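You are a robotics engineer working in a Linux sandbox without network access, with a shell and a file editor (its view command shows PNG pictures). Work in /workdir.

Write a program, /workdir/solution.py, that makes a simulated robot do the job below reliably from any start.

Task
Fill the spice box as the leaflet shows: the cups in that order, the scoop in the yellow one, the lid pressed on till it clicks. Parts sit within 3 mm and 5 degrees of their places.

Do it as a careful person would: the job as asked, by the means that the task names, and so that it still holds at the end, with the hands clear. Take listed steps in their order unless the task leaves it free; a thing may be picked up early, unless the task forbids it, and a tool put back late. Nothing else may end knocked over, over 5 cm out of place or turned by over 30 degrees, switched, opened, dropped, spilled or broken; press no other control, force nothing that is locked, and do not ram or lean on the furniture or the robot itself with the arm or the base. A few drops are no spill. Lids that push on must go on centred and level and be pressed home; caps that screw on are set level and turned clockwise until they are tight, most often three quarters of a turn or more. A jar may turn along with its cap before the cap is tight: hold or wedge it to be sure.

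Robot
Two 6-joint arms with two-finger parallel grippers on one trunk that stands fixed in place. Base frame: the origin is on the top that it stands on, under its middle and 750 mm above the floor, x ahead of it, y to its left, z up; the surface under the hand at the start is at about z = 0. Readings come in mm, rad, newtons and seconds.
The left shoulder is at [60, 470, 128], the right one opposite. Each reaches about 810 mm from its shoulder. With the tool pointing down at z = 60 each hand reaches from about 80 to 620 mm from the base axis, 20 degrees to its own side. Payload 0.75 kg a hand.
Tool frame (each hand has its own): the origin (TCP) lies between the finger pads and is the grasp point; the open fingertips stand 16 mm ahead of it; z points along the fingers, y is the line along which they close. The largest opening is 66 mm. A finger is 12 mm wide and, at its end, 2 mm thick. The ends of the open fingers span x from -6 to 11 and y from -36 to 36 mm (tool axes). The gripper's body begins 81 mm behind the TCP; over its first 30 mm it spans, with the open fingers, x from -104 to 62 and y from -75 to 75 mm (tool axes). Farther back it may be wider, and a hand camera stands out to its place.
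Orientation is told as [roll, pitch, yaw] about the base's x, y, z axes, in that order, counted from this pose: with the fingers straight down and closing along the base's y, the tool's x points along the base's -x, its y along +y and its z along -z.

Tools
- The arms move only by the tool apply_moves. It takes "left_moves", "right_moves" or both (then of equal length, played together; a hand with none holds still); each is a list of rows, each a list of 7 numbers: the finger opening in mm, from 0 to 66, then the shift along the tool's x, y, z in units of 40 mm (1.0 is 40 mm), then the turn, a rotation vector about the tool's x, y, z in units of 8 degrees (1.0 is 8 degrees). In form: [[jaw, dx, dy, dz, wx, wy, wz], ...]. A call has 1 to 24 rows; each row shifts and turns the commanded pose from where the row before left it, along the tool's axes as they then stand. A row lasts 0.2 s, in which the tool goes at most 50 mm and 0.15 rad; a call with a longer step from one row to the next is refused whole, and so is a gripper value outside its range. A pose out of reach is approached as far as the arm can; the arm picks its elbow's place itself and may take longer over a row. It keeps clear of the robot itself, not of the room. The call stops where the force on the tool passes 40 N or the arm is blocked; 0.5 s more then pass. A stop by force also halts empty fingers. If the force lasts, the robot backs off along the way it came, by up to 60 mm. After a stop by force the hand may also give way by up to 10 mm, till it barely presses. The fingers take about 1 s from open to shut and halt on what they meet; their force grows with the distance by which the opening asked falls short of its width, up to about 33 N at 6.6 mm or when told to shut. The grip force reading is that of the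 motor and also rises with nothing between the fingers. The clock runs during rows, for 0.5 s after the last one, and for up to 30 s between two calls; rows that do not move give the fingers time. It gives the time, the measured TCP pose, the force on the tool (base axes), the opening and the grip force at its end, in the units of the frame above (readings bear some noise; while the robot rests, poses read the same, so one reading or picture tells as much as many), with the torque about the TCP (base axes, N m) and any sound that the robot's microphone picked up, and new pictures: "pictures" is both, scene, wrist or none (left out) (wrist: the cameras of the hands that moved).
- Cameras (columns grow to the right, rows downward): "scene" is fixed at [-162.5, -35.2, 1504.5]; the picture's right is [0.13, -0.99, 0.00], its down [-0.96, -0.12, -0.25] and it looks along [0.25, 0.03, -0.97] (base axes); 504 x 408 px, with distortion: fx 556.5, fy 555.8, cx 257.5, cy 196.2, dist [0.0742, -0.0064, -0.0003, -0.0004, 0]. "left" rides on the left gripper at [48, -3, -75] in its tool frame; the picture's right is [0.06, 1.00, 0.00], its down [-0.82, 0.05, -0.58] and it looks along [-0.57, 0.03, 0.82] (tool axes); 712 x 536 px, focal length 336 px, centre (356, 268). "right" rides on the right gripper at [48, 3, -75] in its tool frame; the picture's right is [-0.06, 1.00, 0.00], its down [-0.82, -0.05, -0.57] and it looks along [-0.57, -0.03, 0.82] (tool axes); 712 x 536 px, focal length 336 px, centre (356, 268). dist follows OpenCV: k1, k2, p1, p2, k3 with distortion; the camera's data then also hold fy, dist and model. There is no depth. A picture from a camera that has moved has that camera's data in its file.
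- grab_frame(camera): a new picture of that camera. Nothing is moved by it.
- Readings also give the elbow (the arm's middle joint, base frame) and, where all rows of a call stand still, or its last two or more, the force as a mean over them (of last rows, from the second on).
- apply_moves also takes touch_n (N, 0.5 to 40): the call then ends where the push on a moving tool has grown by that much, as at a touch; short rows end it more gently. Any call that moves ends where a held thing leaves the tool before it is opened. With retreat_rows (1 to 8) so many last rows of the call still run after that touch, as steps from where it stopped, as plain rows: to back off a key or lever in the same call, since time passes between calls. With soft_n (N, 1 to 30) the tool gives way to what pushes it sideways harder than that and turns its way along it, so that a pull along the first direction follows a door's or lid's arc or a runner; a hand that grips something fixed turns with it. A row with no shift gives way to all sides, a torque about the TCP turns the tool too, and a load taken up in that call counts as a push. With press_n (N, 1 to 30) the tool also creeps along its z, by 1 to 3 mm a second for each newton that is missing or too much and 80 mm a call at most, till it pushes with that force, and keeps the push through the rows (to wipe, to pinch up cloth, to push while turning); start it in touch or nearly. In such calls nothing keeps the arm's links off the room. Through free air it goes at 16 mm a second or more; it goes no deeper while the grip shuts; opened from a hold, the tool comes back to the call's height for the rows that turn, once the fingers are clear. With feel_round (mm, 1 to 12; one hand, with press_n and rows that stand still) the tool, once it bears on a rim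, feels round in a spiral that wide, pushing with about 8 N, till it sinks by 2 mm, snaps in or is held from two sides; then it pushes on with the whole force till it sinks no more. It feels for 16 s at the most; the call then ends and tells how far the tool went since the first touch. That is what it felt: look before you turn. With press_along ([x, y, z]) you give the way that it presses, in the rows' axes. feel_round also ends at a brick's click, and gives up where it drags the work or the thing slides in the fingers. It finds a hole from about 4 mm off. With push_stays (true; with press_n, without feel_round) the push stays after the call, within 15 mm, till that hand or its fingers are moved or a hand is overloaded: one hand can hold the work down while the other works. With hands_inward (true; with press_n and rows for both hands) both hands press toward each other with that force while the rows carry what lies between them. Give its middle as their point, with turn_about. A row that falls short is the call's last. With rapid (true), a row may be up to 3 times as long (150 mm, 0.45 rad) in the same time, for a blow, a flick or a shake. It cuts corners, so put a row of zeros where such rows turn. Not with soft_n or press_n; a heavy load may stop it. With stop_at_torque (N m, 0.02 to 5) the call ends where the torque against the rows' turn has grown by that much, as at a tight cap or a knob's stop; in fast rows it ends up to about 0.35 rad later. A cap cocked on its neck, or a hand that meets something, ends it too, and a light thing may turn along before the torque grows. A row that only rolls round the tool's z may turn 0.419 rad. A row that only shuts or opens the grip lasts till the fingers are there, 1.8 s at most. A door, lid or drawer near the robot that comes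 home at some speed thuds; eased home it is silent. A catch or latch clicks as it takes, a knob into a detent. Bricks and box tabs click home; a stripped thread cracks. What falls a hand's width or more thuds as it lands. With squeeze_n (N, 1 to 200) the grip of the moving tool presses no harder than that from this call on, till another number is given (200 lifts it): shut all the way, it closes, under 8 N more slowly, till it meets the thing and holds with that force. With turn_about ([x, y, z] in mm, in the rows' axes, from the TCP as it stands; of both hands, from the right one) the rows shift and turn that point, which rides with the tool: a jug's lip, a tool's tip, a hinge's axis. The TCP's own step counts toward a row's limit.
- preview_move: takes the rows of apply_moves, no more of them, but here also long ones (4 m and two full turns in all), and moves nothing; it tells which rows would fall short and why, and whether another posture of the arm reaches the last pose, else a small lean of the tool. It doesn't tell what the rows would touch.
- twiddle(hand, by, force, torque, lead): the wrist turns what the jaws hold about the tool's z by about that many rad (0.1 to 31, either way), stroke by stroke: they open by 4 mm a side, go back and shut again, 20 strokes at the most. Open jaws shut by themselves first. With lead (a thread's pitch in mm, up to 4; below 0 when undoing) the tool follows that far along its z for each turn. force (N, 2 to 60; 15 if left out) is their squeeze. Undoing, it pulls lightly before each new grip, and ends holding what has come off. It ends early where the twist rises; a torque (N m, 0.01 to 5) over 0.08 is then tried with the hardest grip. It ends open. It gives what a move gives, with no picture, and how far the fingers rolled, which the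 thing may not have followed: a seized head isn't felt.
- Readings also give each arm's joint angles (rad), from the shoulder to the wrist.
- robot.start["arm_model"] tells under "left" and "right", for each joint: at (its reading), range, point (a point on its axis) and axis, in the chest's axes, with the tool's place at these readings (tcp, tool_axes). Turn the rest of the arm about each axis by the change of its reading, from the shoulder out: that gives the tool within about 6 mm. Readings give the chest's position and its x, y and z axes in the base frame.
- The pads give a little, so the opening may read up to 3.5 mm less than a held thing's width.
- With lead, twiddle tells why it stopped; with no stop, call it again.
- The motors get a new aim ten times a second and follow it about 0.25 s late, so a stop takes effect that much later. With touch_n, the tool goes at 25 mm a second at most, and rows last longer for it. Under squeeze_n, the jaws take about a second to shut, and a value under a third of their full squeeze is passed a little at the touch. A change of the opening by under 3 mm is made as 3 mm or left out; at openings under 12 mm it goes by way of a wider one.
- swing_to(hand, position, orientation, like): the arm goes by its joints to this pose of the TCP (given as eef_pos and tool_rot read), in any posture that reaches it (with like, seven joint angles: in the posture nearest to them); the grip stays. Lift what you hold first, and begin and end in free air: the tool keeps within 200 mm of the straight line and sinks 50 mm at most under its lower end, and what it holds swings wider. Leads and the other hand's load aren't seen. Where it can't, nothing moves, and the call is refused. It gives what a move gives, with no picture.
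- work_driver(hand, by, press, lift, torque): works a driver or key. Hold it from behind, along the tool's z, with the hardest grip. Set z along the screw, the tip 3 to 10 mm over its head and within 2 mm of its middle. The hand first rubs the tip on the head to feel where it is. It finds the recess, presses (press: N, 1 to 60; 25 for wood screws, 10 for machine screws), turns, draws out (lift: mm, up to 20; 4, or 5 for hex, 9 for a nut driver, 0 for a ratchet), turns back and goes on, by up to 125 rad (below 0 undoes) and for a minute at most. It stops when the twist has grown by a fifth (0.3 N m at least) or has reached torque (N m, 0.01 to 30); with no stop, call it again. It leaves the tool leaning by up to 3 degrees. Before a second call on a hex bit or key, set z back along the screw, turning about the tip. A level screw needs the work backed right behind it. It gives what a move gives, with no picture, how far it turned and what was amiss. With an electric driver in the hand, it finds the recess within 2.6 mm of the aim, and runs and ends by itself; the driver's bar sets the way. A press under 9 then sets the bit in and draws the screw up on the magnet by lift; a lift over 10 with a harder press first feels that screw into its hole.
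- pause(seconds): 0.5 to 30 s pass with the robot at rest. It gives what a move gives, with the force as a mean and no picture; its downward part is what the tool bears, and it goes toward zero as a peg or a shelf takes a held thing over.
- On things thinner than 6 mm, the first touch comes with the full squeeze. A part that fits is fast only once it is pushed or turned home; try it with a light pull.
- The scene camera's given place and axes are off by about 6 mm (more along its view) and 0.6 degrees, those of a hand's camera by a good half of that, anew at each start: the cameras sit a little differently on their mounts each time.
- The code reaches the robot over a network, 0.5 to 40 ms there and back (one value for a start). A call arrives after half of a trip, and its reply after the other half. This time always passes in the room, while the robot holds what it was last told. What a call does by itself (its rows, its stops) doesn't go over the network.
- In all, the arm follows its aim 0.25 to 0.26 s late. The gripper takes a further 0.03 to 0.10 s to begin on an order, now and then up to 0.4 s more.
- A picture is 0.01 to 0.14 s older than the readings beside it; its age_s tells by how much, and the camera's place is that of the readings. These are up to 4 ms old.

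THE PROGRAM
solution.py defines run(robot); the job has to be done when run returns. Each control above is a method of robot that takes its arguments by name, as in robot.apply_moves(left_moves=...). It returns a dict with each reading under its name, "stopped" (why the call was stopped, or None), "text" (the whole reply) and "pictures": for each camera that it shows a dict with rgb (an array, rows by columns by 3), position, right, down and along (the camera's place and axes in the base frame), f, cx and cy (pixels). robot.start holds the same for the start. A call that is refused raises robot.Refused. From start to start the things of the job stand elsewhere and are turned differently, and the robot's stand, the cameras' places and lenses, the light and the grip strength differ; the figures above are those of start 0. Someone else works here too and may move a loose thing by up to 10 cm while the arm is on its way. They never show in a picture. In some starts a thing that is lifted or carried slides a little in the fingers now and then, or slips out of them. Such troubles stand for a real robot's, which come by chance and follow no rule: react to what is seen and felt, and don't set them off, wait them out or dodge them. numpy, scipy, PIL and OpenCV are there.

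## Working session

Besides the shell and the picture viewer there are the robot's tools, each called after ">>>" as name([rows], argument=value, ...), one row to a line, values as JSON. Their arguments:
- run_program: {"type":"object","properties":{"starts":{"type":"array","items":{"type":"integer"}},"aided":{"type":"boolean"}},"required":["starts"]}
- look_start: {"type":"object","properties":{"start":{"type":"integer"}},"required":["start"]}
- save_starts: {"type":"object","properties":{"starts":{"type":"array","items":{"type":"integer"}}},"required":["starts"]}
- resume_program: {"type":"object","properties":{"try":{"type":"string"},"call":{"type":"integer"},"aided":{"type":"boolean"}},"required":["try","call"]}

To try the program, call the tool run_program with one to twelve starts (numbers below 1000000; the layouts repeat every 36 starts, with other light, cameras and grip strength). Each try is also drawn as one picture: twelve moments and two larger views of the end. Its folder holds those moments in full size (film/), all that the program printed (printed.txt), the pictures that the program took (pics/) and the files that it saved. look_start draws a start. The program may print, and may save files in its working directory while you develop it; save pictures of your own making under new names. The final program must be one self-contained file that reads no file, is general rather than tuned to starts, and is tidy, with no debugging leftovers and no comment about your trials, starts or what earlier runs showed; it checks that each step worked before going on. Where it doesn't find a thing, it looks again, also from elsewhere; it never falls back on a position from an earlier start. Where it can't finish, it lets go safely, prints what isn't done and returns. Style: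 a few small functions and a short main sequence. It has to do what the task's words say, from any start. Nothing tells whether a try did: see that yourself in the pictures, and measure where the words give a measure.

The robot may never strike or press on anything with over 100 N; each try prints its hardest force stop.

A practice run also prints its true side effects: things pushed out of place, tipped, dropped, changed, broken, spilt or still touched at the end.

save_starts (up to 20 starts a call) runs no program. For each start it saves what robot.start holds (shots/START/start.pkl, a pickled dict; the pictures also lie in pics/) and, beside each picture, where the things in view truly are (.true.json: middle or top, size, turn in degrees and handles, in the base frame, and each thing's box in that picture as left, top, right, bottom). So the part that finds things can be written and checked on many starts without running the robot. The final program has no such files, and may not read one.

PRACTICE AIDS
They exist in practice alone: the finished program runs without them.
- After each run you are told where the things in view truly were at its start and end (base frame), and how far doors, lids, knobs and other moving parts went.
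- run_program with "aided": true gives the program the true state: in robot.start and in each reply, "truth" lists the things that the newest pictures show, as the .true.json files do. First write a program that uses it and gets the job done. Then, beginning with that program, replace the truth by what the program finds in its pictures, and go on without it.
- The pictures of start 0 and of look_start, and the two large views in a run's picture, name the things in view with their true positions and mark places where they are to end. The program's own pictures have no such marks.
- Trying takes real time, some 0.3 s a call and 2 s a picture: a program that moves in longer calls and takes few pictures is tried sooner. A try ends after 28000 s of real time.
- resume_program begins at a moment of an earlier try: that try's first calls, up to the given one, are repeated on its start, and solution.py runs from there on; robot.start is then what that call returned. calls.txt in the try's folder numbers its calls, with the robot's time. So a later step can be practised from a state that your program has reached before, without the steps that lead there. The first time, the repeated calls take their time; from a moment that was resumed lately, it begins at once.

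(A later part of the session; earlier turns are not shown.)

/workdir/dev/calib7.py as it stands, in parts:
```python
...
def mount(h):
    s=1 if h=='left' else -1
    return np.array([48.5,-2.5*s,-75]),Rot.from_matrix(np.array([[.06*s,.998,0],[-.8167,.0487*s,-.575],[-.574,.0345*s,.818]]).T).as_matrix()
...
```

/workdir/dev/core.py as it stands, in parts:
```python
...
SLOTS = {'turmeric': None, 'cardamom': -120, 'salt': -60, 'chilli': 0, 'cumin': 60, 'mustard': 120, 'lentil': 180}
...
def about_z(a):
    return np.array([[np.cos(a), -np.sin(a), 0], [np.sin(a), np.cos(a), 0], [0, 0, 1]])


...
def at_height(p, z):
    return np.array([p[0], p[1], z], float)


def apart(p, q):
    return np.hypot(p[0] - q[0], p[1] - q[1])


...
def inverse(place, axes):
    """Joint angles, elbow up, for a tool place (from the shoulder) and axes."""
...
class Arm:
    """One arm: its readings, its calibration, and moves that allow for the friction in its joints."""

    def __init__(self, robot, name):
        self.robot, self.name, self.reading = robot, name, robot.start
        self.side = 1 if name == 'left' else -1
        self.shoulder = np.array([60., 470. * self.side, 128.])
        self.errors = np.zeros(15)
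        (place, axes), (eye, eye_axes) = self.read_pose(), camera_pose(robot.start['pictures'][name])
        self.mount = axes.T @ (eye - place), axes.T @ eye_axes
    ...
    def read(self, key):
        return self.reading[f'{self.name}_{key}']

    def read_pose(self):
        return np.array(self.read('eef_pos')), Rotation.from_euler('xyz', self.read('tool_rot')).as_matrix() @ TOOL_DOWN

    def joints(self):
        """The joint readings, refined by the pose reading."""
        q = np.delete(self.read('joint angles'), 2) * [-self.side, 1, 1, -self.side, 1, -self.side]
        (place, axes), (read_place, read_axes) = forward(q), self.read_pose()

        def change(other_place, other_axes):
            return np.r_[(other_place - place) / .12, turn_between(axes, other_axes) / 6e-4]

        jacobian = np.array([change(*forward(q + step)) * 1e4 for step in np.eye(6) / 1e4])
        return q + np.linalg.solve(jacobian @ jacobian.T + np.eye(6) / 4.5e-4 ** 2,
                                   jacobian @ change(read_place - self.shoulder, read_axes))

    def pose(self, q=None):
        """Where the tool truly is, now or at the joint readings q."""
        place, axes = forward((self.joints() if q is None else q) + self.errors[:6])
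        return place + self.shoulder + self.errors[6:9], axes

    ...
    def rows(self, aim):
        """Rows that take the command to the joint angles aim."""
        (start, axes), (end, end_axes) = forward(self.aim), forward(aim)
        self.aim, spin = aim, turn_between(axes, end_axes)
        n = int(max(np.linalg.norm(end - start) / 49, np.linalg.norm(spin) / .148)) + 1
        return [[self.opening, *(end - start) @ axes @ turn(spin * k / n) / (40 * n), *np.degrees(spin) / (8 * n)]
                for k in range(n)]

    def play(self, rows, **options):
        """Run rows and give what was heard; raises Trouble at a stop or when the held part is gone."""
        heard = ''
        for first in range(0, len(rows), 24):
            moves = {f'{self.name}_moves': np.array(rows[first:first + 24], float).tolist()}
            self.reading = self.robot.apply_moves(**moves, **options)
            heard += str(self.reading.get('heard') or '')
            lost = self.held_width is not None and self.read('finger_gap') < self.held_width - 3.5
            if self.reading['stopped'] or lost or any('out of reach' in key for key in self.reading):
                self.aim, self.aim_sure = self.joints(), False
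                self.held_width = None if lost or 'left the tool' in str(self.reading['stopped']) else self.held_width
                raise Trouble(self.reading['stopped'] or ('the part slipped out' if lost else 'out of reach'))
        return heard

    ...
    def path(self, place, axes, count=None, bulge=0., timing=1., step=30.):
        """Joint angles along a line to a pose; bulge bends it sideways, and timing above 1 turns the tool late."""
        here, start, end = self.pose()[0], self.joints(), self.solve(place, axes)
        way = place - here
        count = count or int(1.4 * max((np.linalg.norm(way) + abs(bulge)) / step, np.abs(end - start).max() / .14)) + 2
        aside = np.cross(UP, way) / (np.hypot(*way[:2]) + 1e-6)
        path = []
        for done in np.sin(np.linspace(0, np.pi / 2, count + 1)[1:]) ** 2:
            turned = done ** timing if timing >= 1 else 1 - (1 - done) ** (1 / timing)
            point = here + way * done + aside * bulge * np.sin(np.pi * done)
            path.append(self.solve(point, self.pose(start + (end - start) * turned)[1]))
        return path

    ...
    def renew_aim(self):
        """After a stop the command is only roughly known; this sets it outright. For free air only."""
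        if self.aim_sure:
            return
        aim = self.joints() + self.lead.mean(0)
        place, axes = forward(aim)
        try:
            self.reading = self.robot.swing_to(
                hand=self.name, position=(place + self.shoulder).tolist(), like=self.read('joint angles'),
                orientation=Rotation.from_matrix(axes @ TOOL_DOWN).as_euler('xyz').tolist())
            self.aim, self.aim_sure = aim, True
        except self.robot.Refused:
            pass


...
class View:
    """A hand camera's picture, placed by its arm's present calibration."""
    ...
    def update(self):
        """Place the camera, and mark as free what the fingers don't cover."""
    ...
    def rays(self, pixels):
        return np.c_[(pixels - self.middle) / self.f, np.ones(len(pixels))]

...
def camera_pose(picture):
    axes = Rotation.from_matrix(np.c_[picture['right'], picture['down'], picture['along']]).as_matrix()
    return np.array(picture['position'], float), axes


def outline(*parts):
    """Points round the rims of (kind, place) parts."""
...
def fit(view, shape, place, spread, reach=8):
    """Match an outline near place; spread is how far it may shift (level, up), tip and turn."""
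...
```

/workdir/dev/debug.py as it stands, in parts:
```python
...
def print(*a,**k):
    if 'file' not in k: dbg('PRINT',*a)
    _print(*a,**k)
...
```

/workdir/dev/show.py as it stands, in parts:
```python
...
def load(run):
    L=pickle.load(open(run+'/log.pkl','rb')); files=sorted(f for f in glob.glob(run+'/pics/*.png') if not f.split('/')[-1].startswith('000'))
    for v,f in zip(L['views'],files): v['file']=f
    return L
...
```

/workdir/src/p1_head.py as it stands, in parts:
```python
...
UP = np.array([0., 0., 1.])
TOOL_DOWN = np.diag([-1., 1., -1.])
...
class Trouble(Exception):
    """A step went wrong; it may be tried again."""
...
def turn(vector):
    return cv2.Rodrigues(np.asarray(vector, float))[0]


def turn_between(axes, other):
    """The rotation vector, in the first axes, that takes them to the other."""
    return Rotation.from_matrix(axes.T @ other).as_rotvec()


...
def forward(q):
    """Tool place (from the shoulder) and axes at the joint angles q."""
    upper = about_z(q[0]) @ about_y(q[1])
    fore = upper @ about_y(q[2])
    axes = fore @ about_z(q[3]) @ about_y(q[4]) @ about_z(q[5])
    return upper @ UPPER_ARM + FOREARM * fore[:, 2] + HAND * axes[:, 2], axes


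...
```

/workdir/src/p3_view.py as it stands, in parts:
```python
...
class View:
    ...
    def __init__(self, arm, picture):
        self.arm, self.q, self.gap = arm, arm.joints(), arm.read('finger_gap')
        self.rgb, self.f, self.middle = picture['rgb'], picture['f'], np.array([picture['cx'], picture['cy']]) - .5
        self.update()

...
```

View /workdir/pics/show.png

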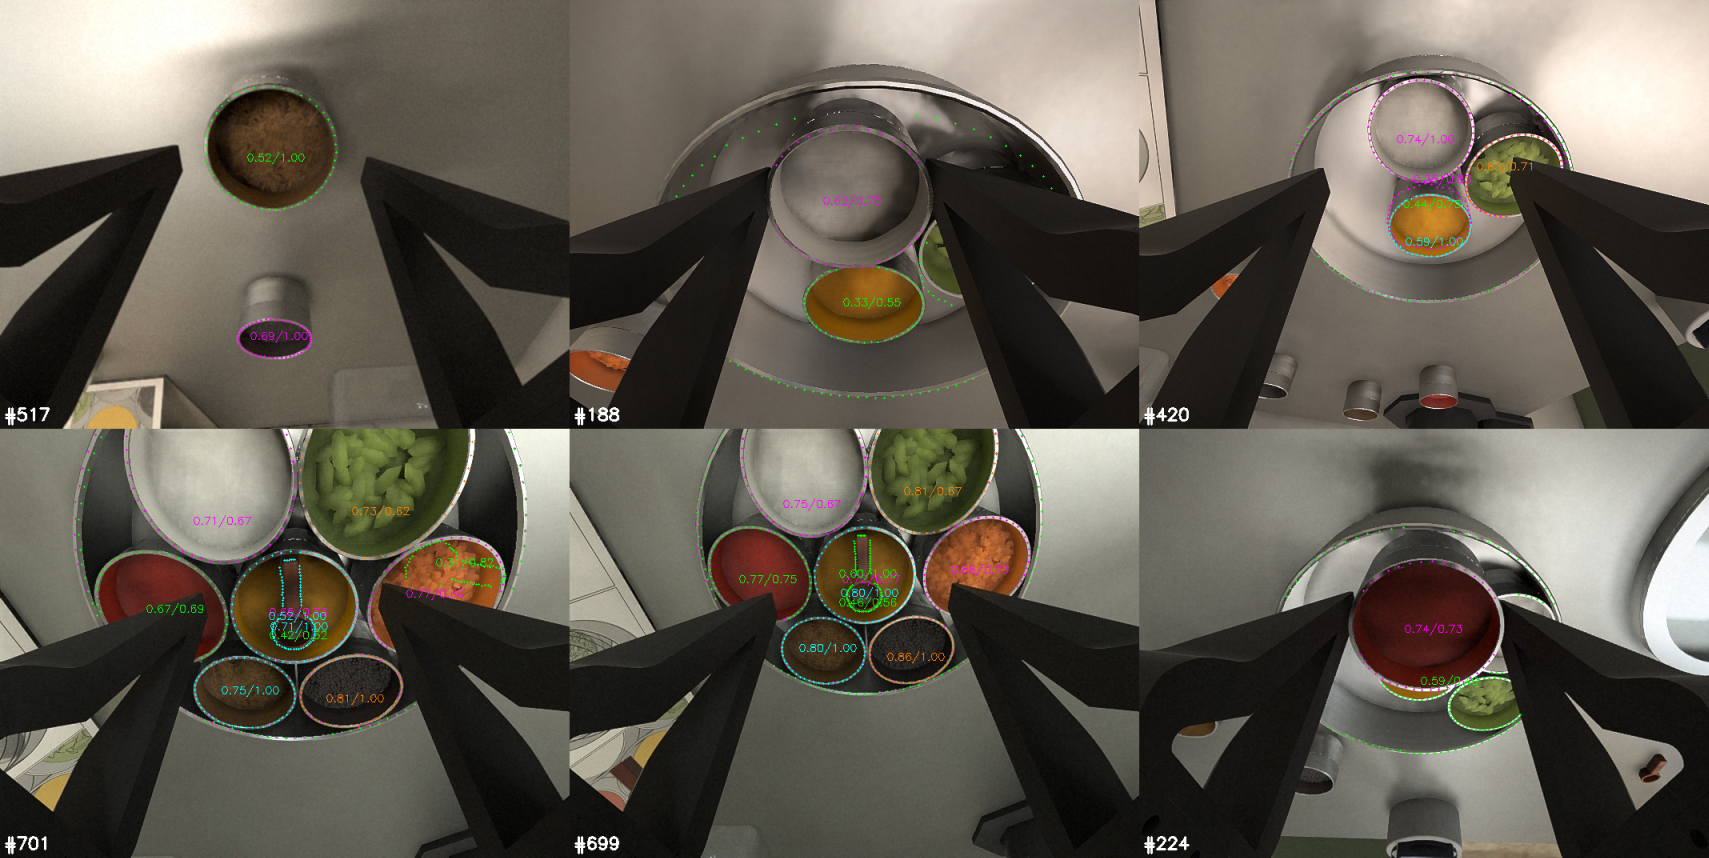

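```bash
cd /workdir; cat > dev/g1.py <<'E'
import sys,pickle,types; sys.path.insert(0,'/workdir/dev')
from show import *
import core
np.set_printoptions(precision=1,suppress=True,linewidth=200)
def mkview(L,v,arms):
    a=arms[v['arm']]; a.errors=v['errors']; w=View.__new__(View); pic=v['pic']
    if 'q' in v: w.q=v['q']
    else:
        place,axes=camera_pose(pic); axes=axes@a.mount[1].T; w.q=inverse(place-axes@a.mount[0]-a.shoulder,axes)
    w.arm,w.gap,w.rgb,w.f,w.middle=a,v['gap'],cv2.imread(v['file'])[:,:,::-1].copy(),pic['f'],np.array([pic['cx'],pic['cy']])-.5
    w.update(); return w
def inspections(run):
    L=load('/workdir/runs/'+run); arms={n:Arm(types.SimpleNamespace(start=L['start']),n) for n in('left','right')}
    for v in L['views']:
        if v['gap']<60: continue
        T={n:np.array(t['centre'][:2]) for n,t in v['truth'].items()}
        F=[f for f in v['fits'] if f[3] in(14,) and f[2][0]<3 and len(f[0][0])>=96]
        if not F or 'box' not in T: continue
        w=mkview(L,v,arms); box=at_height(F[0][4][0],0); D=[]
        for n in SLOTS:
            if n in T and apart(T[n],T['box'])<70:
                m=fit(w,outline(('cup',np.zeros(3))),box+at_height(T[n]-T['box'],4),(1.5,1,0,0),8)
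                if m.score>.5 and m.seen>.6: D.append(m.place-at_height(T[n]-T['box'],4))
        if len(D)>=2: yield v,w,np.mean(D,0)
if __name__=='__main__':
  for run in sys.argv[1:]:
    last=None
    for v,w,c in inspections(run):
        if last is not None and np.linalg.norm(w.place-last)<12: continue
        last=w.place
        look=at_height(w.axes[:,2],0); R=about_z(-np.arctan2(look[1],look[0])); out=[]
        for sp in((1,.3,0,0),(1,2,0,0)):
            m=fit(w,outline(('box',np.zeros(3))),c,sp,5); out.append('%s %.2f/%.2f'%(R@(m.place-c),m.score,m.seen))
        sh=outline(('box',np.zeros(3))); rays=w.rays(m.pixels)@w.axes.T; P=w.place+rays*(45.3+c[2]-w.place[2])/rays[:,2:]-c; P=P@R.T
        ang=np.degrees(np.arctan2(P[:,1],P[:,0])); r=np.hypot(P[:,0],P[:,1])
        print(v['n'],v['arm'][0],'eye',(R@(w.place-c)).round(),'z %.1f'%c[2],*out,'r far/side/near',*['%.1f'%np.median(r[k]) if k.sum()>3 else '-' for k in(abs(ang)<45,(abs(ang)>60)&(abs(ang)<120),abs(ang)>135)])
E
python3 dev/g1.py 011_start1 011_start14
```

```text
420 r eye [-110.   -3.  180.] z 0.6 [0.  0.5 0.6] 0.51/0.73 [-0.   0.6 -0.8] 0.47/0.73 r far/side/near 86.2 87.0 87.1
469 l eye [-65.   1. 184.] z 1.3 [ 0.5  0.1 -0.7] 0.58/0.59 [ 0.5  0.1 -0.8] 0.61/0.59 r far/side/near 87.0 86.5 86.7
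471 l eye [-104.    4.  185.] z 1.3 [ 0.8  0.4 -1.1] 0.53/0.72 [ 0.9  0.3 -1.3] 0.64/0.72 r far/side/near 86.6 86.1 86.6
473 l eye [-102.    4.  148.] z 1.1 [1.2 0.4 0.5] 0.56/0.65 [1.2 0.4 0.6] 0.57/0.65 r far/side/near 89.5 88.2 86.1
489 l eye [-103.    5.  179.] z 1.6 [ 0.7  0.1 -0.5] 0.52/0.71 [ 0.8  0.4 -1.3] 0.61/0.71 r far/side/near 86.5 85.9 86.7
493 l eye [-102.    6.  148.] z 1.1 [1.1 0.5 0.5] 0.55/0.66 [1.1 0.5 0.5] 0.57/0.66 r far/side/near 89.3 88.0 86.2
512 l eye [-102.    7.  182.] z 1.4 [ 0.7  0.2 -0.9] 0.55/0.72 [ 0.8  0.3 -1.1] 0.62/0.73 r far/side/near 86.7 86.2 86.7
150 r eye [-104.   -8.  184.] z -0.6 [-0.8 -0.1 -0.1] 0.52/0.70 [-0.7 -0.2  1.4] 0.53/0.70 r far/side/near 88.5 88.6 87.9
208 r eye [-106.   -9.  185.] z -0.3 [ 0.4  1.  -0.5] 0.53/0.70 [-0.   0.1  0.4] 0.52/0.69 r far/side/near 87.7 87.8 87.3
251 l eye [-114.    3.  175.] z 0.5 [ 0.2 -0.   0.3] 0.68/0.68 [ 0.2 -0.   0.3] 0.68/0.68 r far/side/near 87.9 - 87.1
253 l eye [-110.    9.  192.] z 0.6 [0.3 0.2 0.1] 0.69/0.71 [0.3 0.1 0.1] 0.69/0.71 r far/side/near 87.8 87.6 87.0
255 l eye [-113.    7.  152.] z 0.3 [0.2 0.  0.3] 0.64/0.64 [0.2 0.  0.3] 0.64/0.64 r far/side/near 88.1 87.7 87.0
273 l eye [-111.    3.  174.] z 0.5 [0.6 0.4 0.3] 0.68/0.68 [0.6 0.4 0.3] 0.69/0.68 r far/side/near 88.4 - 86.7
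275 l eye [-112.    6.  186.] z 0.5 [0.6 0.3 0.3] 0.69/0.70 [0.5 0.1 0.4] 0.68/0.70 r far/side/near 88.3 - 86.7
277 l eye [-112.    6.  150.] z 0.4 [0.7 0.3 0.3] 0.66/0.62 [0.7 0.3 0.3] 0.66/0.62 r far/side/near 88.6 - 86.6
297 l eye [-110.    6.  184.] z 0.6 [0.8 0.4 0.1] 0.68/0.70 [0.8 0.4 0.2] 0.68/0.70 r far/side/near 88.3 - 86.5
301 l eye [-112.    7.  147.] z 0.7 [0.9 0.3 0.3] 0.65/0.64 [0.9 0.3 0.4] 0.66/0.64 r far/side/near 88.8 - 86.4
317 l eye [-113.    6.  183.] z 0.5 [0.8 0.2 0.3] 0.69/0.69 [0.8 0.2 0.4] 0.70/0.69 r far/side/near 88.6 - 86.5
321 l eye [-111.    7.  151.] z 0.3 [0.9 0.3 0.4] 0.65/0.64 [0.9 0.3 0.4] 0.66/0.64 r far/side/near 88.8 - 86.4
335 l eye [-111.    5.  184.] z 0.4 [0.6 0.1 0.3] 0.67/0.70 [0.6 0.1 0.4] 0.68/0.70 r far/side/near 88.3 - 86.6
339 l eye [-112.    5.  145.] z -0.1 [0.9 0.2 0.4] 0.63/0.61 [0.9 0.1 0.4] 0.65/0.61 r far/side/near 89.0 - 86.4
362 l eye [-112.    6.  181.] z 0.6 [0.3 0.5 0.3] 0.67/0.69 [0.2 0.4 0.5] 0.69/0.69 r far/side/near 88.1 88.1 87.0
364 l eye [-81.  11. 196.] z 0.6 [-0.2  0.3  0.7] 0.70/0.69 [-0.2  0.3  0.7] 0.72/0.69 r far/side/near 87.8 - 87.6
366 l eye [-88.   8. 157.] z 0.5 [-0.1  0.1  0.6] 0.73/0.62 [-0.1  0.2  0.7] 0.73/0.62 r far/side/near 88.2 - 87.4
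391 l eye [-93.   4. 194.] z 0.4 [0.8 0.2 0.3] 0.64/0.65 [0.  0.2 0.9] 0.72/0.65 r far/side/near 88.4 88.0 87.3
426 l eye [-107.    6.  186.] z 0.5 [0.6 0.  0.4] 0.65/0.72 [ 0.3 -0.   0.6] 0.70/0.71 r far/side/near 88.4 88.0 86.6
430 l eye [-109.    7.  152.] z 0.5 [ 0.3 -0.1  0.6] 0.70/0.64 [ 0.3 -0.1  0.6] 0.72/0.64 r far/side/near 88.7 - 86.9
442 l eye [-109.    6.  184.] z 0.5 [ 1.  -0.1  0.2] 0.67/0.71 [ 0.2 -0.   0.7] 0.73/0.70 r far/side/near 88.4 87.9 87.1
446 l eye [-111.    7.  148.] z 0.5 [ 0.9 -0.1  0.2] 0.67/0.64 [ 0.9 -0.1  0.2] 0.68/0.64 r far/side/near 88.5 - 86.4
460 l eye [-110.    5.  183.] z 0.6 [0.9 0.1 0.3] 0.63/0.70 [0.3 0.1 0.6] 0.66/0.70 r far/side/near 88.4 - 86.6
464 l eye [-111.    7.  150.] z 0.2 [1.  0.  0.3] 0.66/0.64 [0.4 0.  0.6] 0.65/0.64 r far/side/near 88.6 - 86.8
484 l eye [-109.    7.  183.] z 0.5 [ 0.7 -0.   0.5] 0.66/0.70 [0.4 0.  0.6] 0.68/0.70 r far/side/near 88.5 87.7 86.5
488 l eye [-108.    7.  149.] z 0.5 [ 0.4 -0.1  0.6] 0.67/0.66 [ 0.3 -0.1  0.6] 0.69/0.66 r far/side/near 88.7 - 86.8
507 l eye [-109.    6.  186.] z 0.5 [ 0.3 -0.3  0.2] 0.67/0.71 [-0.2 -0.5  0.5] 0.63/0.71 r far/side/near 87.8 87.3 87.1
511 l eye [-110.    6.  150.] z 0.4 [ 0.4 -0.4  0.2] 0.69/0.65 [ 0.4 -0.4  0.2] 0.69/0.65 r far/side/near 88.0 - 87.0
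530 l eye [-111.    5.  184.] z 0.6 [-0.1 -0.4  0.3] 0.65/0.70 [-0.1 -0.4  0.4] 0.65/0.70 r far/side/near 87.6 - 87.2
534 l eye [-111.    6.  150.] z 0.4 [ 0.2 -0.4  0.2] 0.70/0.64 [ 0.2 -0.4  0.3] 0.70/0.64 r far/side/near 88.0 - 87.1
563 l eye [-110.    4.  183.] z 0.6 [ 0.2 -0.3  0.2] 0.69/0.70 [ 0.1 -0.4  0.4] 0.65/0.70 r far/side/near 87.9 - 87.1
601 l eye [-109.    2.  180.] z 0.4 [ 0.7 -0.8  0. ] 0.53/0.70 [ 0.5 -0.3  0.4] 0.60/0.70 r far/side/near 88.3 - 86.8
605 l eye [-107.    4.  149.] z 0.3 [ 0.8 -0.3  0.3] 0.56/0.66 [ 0.8 -0.2  0.3] 0.56/0.66 r far/side/near 88.4 - 86.6
617 l eye [-108.    2.  185.] z 0.4 [ 0.3 -0.2  0.4] 0.62/0.70 [ 0.3 -0.2  0.5] 0.64/0.70 r far/side/near 88.2 - 86.9
667 l eye [-112.    2.  183.] z 0.5 [ 0.1 -0.9  0.1] 0.57/0.68 [-0.1 -0.5  0.5] 0.57/0.69 r far/side/near 88.1 - 87.3
697 r eye [-57.  -5. 185.] z -0.6 [-0.5  0.7 -0.5] 0.49/0.56 [ 0.4 -0.  -1.6] 0.65/0.56 r far/side/near 86.0 86.4 -
701 r eye [-58.  -5. 147.] z -0.6 [ 0.   0.9 -0.2] 0.48/0.51 [-0.   0.9 -0.2] 0.48/0.51 r far/side/near 86.7 86.6 -
```

```bash
cd /workdir; cp -r src dev/src_v1; cat > src/p2_arm.py <<'E'
# ---------------------------------------------------------------- arms

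def lead(q, way):
    """How far the command has to be ahead of the joints for them to go this way against weight and friction."""
    reach = np.hypot(*forward(q)[0][:2])
    sag, friction = np.array([[0, -4 - .048 * reach, -3, 0, 0, 0], [2.5, 6 + .028 * reach, 4, 2, 2, 2]]) / 1e3
    return sag + friction * way


class Arm:
    """One arm: its readings, its calibration, and moves that allow for the friction in its joints."""

    def __init__(self, robot, name):
        self.robot, self.name, self.reading = robot, name, robot.start
        self.side = 1 if name == 'left' else -1
        self.shoulder = np.array([60., 470. * self.side, 128.])
        self.errors = np.zeros(15)
        (place, axes), (eye, eye_axes) = self.read_pose(), camera_pose(robot.start['pictures'][name])
        self.mount = axes.T @ (eye - place), axes.T @ eye_axes
        self.aim, self.aim_sure = self.joints(), False      # the joints' command
        self.way = np.zeros(6)                              # which way each joint was last sent
        self.opening, self.held_width = 66., None

    def read(self, key):
        return self.reading[f'{self.name}_{key}']

    def read_pose(self):
        return np.array(self.read('eef_pos')), Rotation.from_euler('xyz', self.read('tool_rot')).as_matrix() @ TOOL_DOWN

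    def joints(self):
        """The joint readings, refined by the pose reading."""
        q = np.delete(self.read('joint angles'), 2) * [-self.side, 1, 1, -self.side, 1, -self.side]
        (place, axes), (read_place, read_axes) = forward(q), self.read_pose()

        def change(other_place, other_axes):
            return np.r_[(other_place - place) / .12, turn_between(axes, other_axes) / 6e-4]

        jacobian = np.array([change(*forward(q + step)) * 1e4 for step in np.eye(6) / 1e4])
        return q + np.linalg.solve(jacobian @ jacobian.T + np.eye(6) / 4.5e-4 ** 2,
                                   jacobian @ change(read_place - self.shoulder, read_axes))

    def pose(self, q=None):
        """Where the tool truly is, now or at the joint readings q."""
        place, axes = forward((self.joints() if q is None else q) + self.errors[:6])
        return place + self.shoulder + self.errors[6:9], axes

    def point(self, ahead, q=None):
        """Where a point given in tool axes is."""
        place, axes = self.pose(q)
        return place + axes @ ahead

    def solve(self, place, axes):
        return inverse(place - self.shoulder - self.errors[6:9], axes) - self.errors[:6]

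    def camera(self, q, errors):
        place, axes = forward(q + errors[:6])
        eye = place + self.shoulder + errors[6:9] + axes @ (self.mount[0] + errors[9:12])
        return eye, axes @ turn(errors[12:]) @ self.mount[1]

    def look(self):
        self.reading = self.robot.pause(seconds=.5)
        return View(self, self.robot.grab_frame(camera=self.name)['pictures'][self.name])

    def rows(self, aim):
        """Rows that take the command to the joint angles aim."""
        (start, axes), (end, end_axes) = forward(self.aim), forward(aim)
        self.aim, spin = aim, turn_between(axes, end_axes)
        n = int(max(np.linalg.norm(end - start) / 49, np.linalg.norm(spin) / .148)) + 1
        return [[self.opening, *(end - start) @ axes @ turn(spin * k / n) / (40 * n), *np.degrees(spin) / (8 * n)]
                for k in range(n)]

    def play(self, rows, wait=1, **options):
        """Run rows and give what was heard; raises Trouble at a stop or when the held part is gone."""
        rows, heard = np.array(rows + [[self.opening] + [0] * 6] * wait, float).tolist(), ''
        for first in range(0, len(rows), 24):
            self.reading = self.robot.apply_moves(**{f'{self.name}_moves': rows[first:first + 24]}, **options)
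            heard += str(self.reading.get('heard') or '')
            lost = self.held_width is not None and self.read('finger_gap') < self.held_width - 3.5
            if self.reading['stopped'] or lost or any('out of reach' in key for key in self.reading):
                self.aim, self.aim_sure = self.joints(), False
                self.held_width = None if lost or 'left the tool' in str(self.reading['stopped']) else self.held_width
                raise Trouble(self.reading['stopped'] or ('the part slipped out' if lost else 'out of reach'))
        return heard

    def follow(self, path, insist=False):
        """Go through the joint angles of path; with insist, the command keeps what it was ahead beyond the usual."""
        q, rows = self.joints(), []
        extra = (self.aim - q - lead(q, self.way)) * insist
        for goal in path:
            way = np.where(np.abs(goal - q) > 5e-4, np.sign(goal - q), self.way)
            extra[1] *= way[1] == self.way[1]
            q, self.way = goal, way
            rows += self.rows(goal + lead(goal, way) + extra)
        return self.play(rows)

    def path(self, place, axes, count=None, bulge=0., timing=1., step=30.):
        """Joint angles along a line to a pose; bulge bends it sideways, and timing above 1 turns the tool late."""
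        here, start, end = self.pose()[0], self.joints(), self.solve(place, axes)
        way = place - here
        count = count or int(1.4 * max((np.linalg.norm(way) + abs(bulge)) / step, np.abs(end - start).max() / .14)) + 2
        aside = np.cross(UP, way) / (np.hypot(*way[:2]) + 1e-6)
        path = []
        for done in np.sin(np.linspace(0, np.pi / 2, count + 1)[1:]) ** 2:
            turned = done ** timing if timing >= 1 else 1 - (1 - done) ** (1 / timing)
            point = here + way * done + aside * bulge * np.sin(np.pi * done)
            path.append(self.solve(point, self.pose(start + (end - start) * turned)[1]))
        return path

    def move(self, place, axes, step=30.):
        self.follow(self.path(place, axes, step=step))

    def rise(self, height, step=15.):
        place, axes = self.pose()
        self.move(place + height * UP, axes, step)

    def glide(self, goal, axes, ahead=np.zeros(3), level=.7, high=1., step=8.):
        """Take the point ahead (tool axes) to goal in short, corrected steps; gives False if something is in the way.

        It goes down only while it is over the goal, and leaves small corrections to the elbow and the wrist.
        """
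        for _ in range(10 + int(abs(goal[2] - self.point(ahead)[2]) / step * 2)):
            q = self.joints()
            here = self.point(ahead, q)
            miss, pressed = goal - here, here[2] - self.point(ahead, self.aim - lead(q, self.way))[2]
            off = np.hypot(*miss[:2])
            if off < level and abs(miss[2]) < high or pressed > 9 and self.aim_sure:
                break
            miss[:2] *= off > level / 2
            miss[2] = np.clip(miss[2], -step * (off < 2 * level), step) * (abs(miss[2]) >= high)
            change = self.solve(here + miss - axes @ ahead, axes) - q
            change *= np.abs(change) > [.005, .012 * (change[1] * self.way[1] < 0), 9, 9, 9, .01]
            jacobian = np.array([self.point(ahead, q + joint) - here for joint in np.eye(6) / 1e3]).T * 1e3
            change[2:5] = np.linalg.solve(jacobian[:, 2:5], miss - jacobian @ change)
            self.follow([q + change / 2, q + change], insist=True)
        return self.point(ahead)[2] < goal[2] + 3 + high

    def press(self, force):
        """Lean down on what the tool touches, with about this force, by the shoulder and the elbow."""
        q = self.joints()
        here = self.pose(q)[0]
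        levers = np.array([here[2] - self.pose(q + joint)[0][2] for joint in np.eye(6) / 1e3])
        self.way[1:3] = 1
        return self.play(self.rows(q + lead(q, self.way) + force * levers * [0, 1 / 450, 1 / 220, 0, 0, 0]), 3)

    def grip(self, opening, squeeze=200):
        self.opening, self.held_width = opening, None
        self.play([], 2, squeeze_n=squeeze)

    def renew_aim(self):
        """After a stop the command is only roughly known; this sets it outright. For free air only."""
        if self.aim_sure:
            return
        aim = self.joints() + lead(self.joints(), 0)
        place, axes = forward(aim)
        try:
            self.reading = self.robot.swing_to(
                hand=self.name, position=(place + self.shoulder).tolist(), like=self.read('joint angles'),
                orientation=Rotation.from_matrix(axes @ TOOL_DOWN).as_euler('xyz').tolist())
            self.aim, self.aim_sure = aim, True
        except self.robot.Refused:
            pass

E
```

```text
(no output)
```

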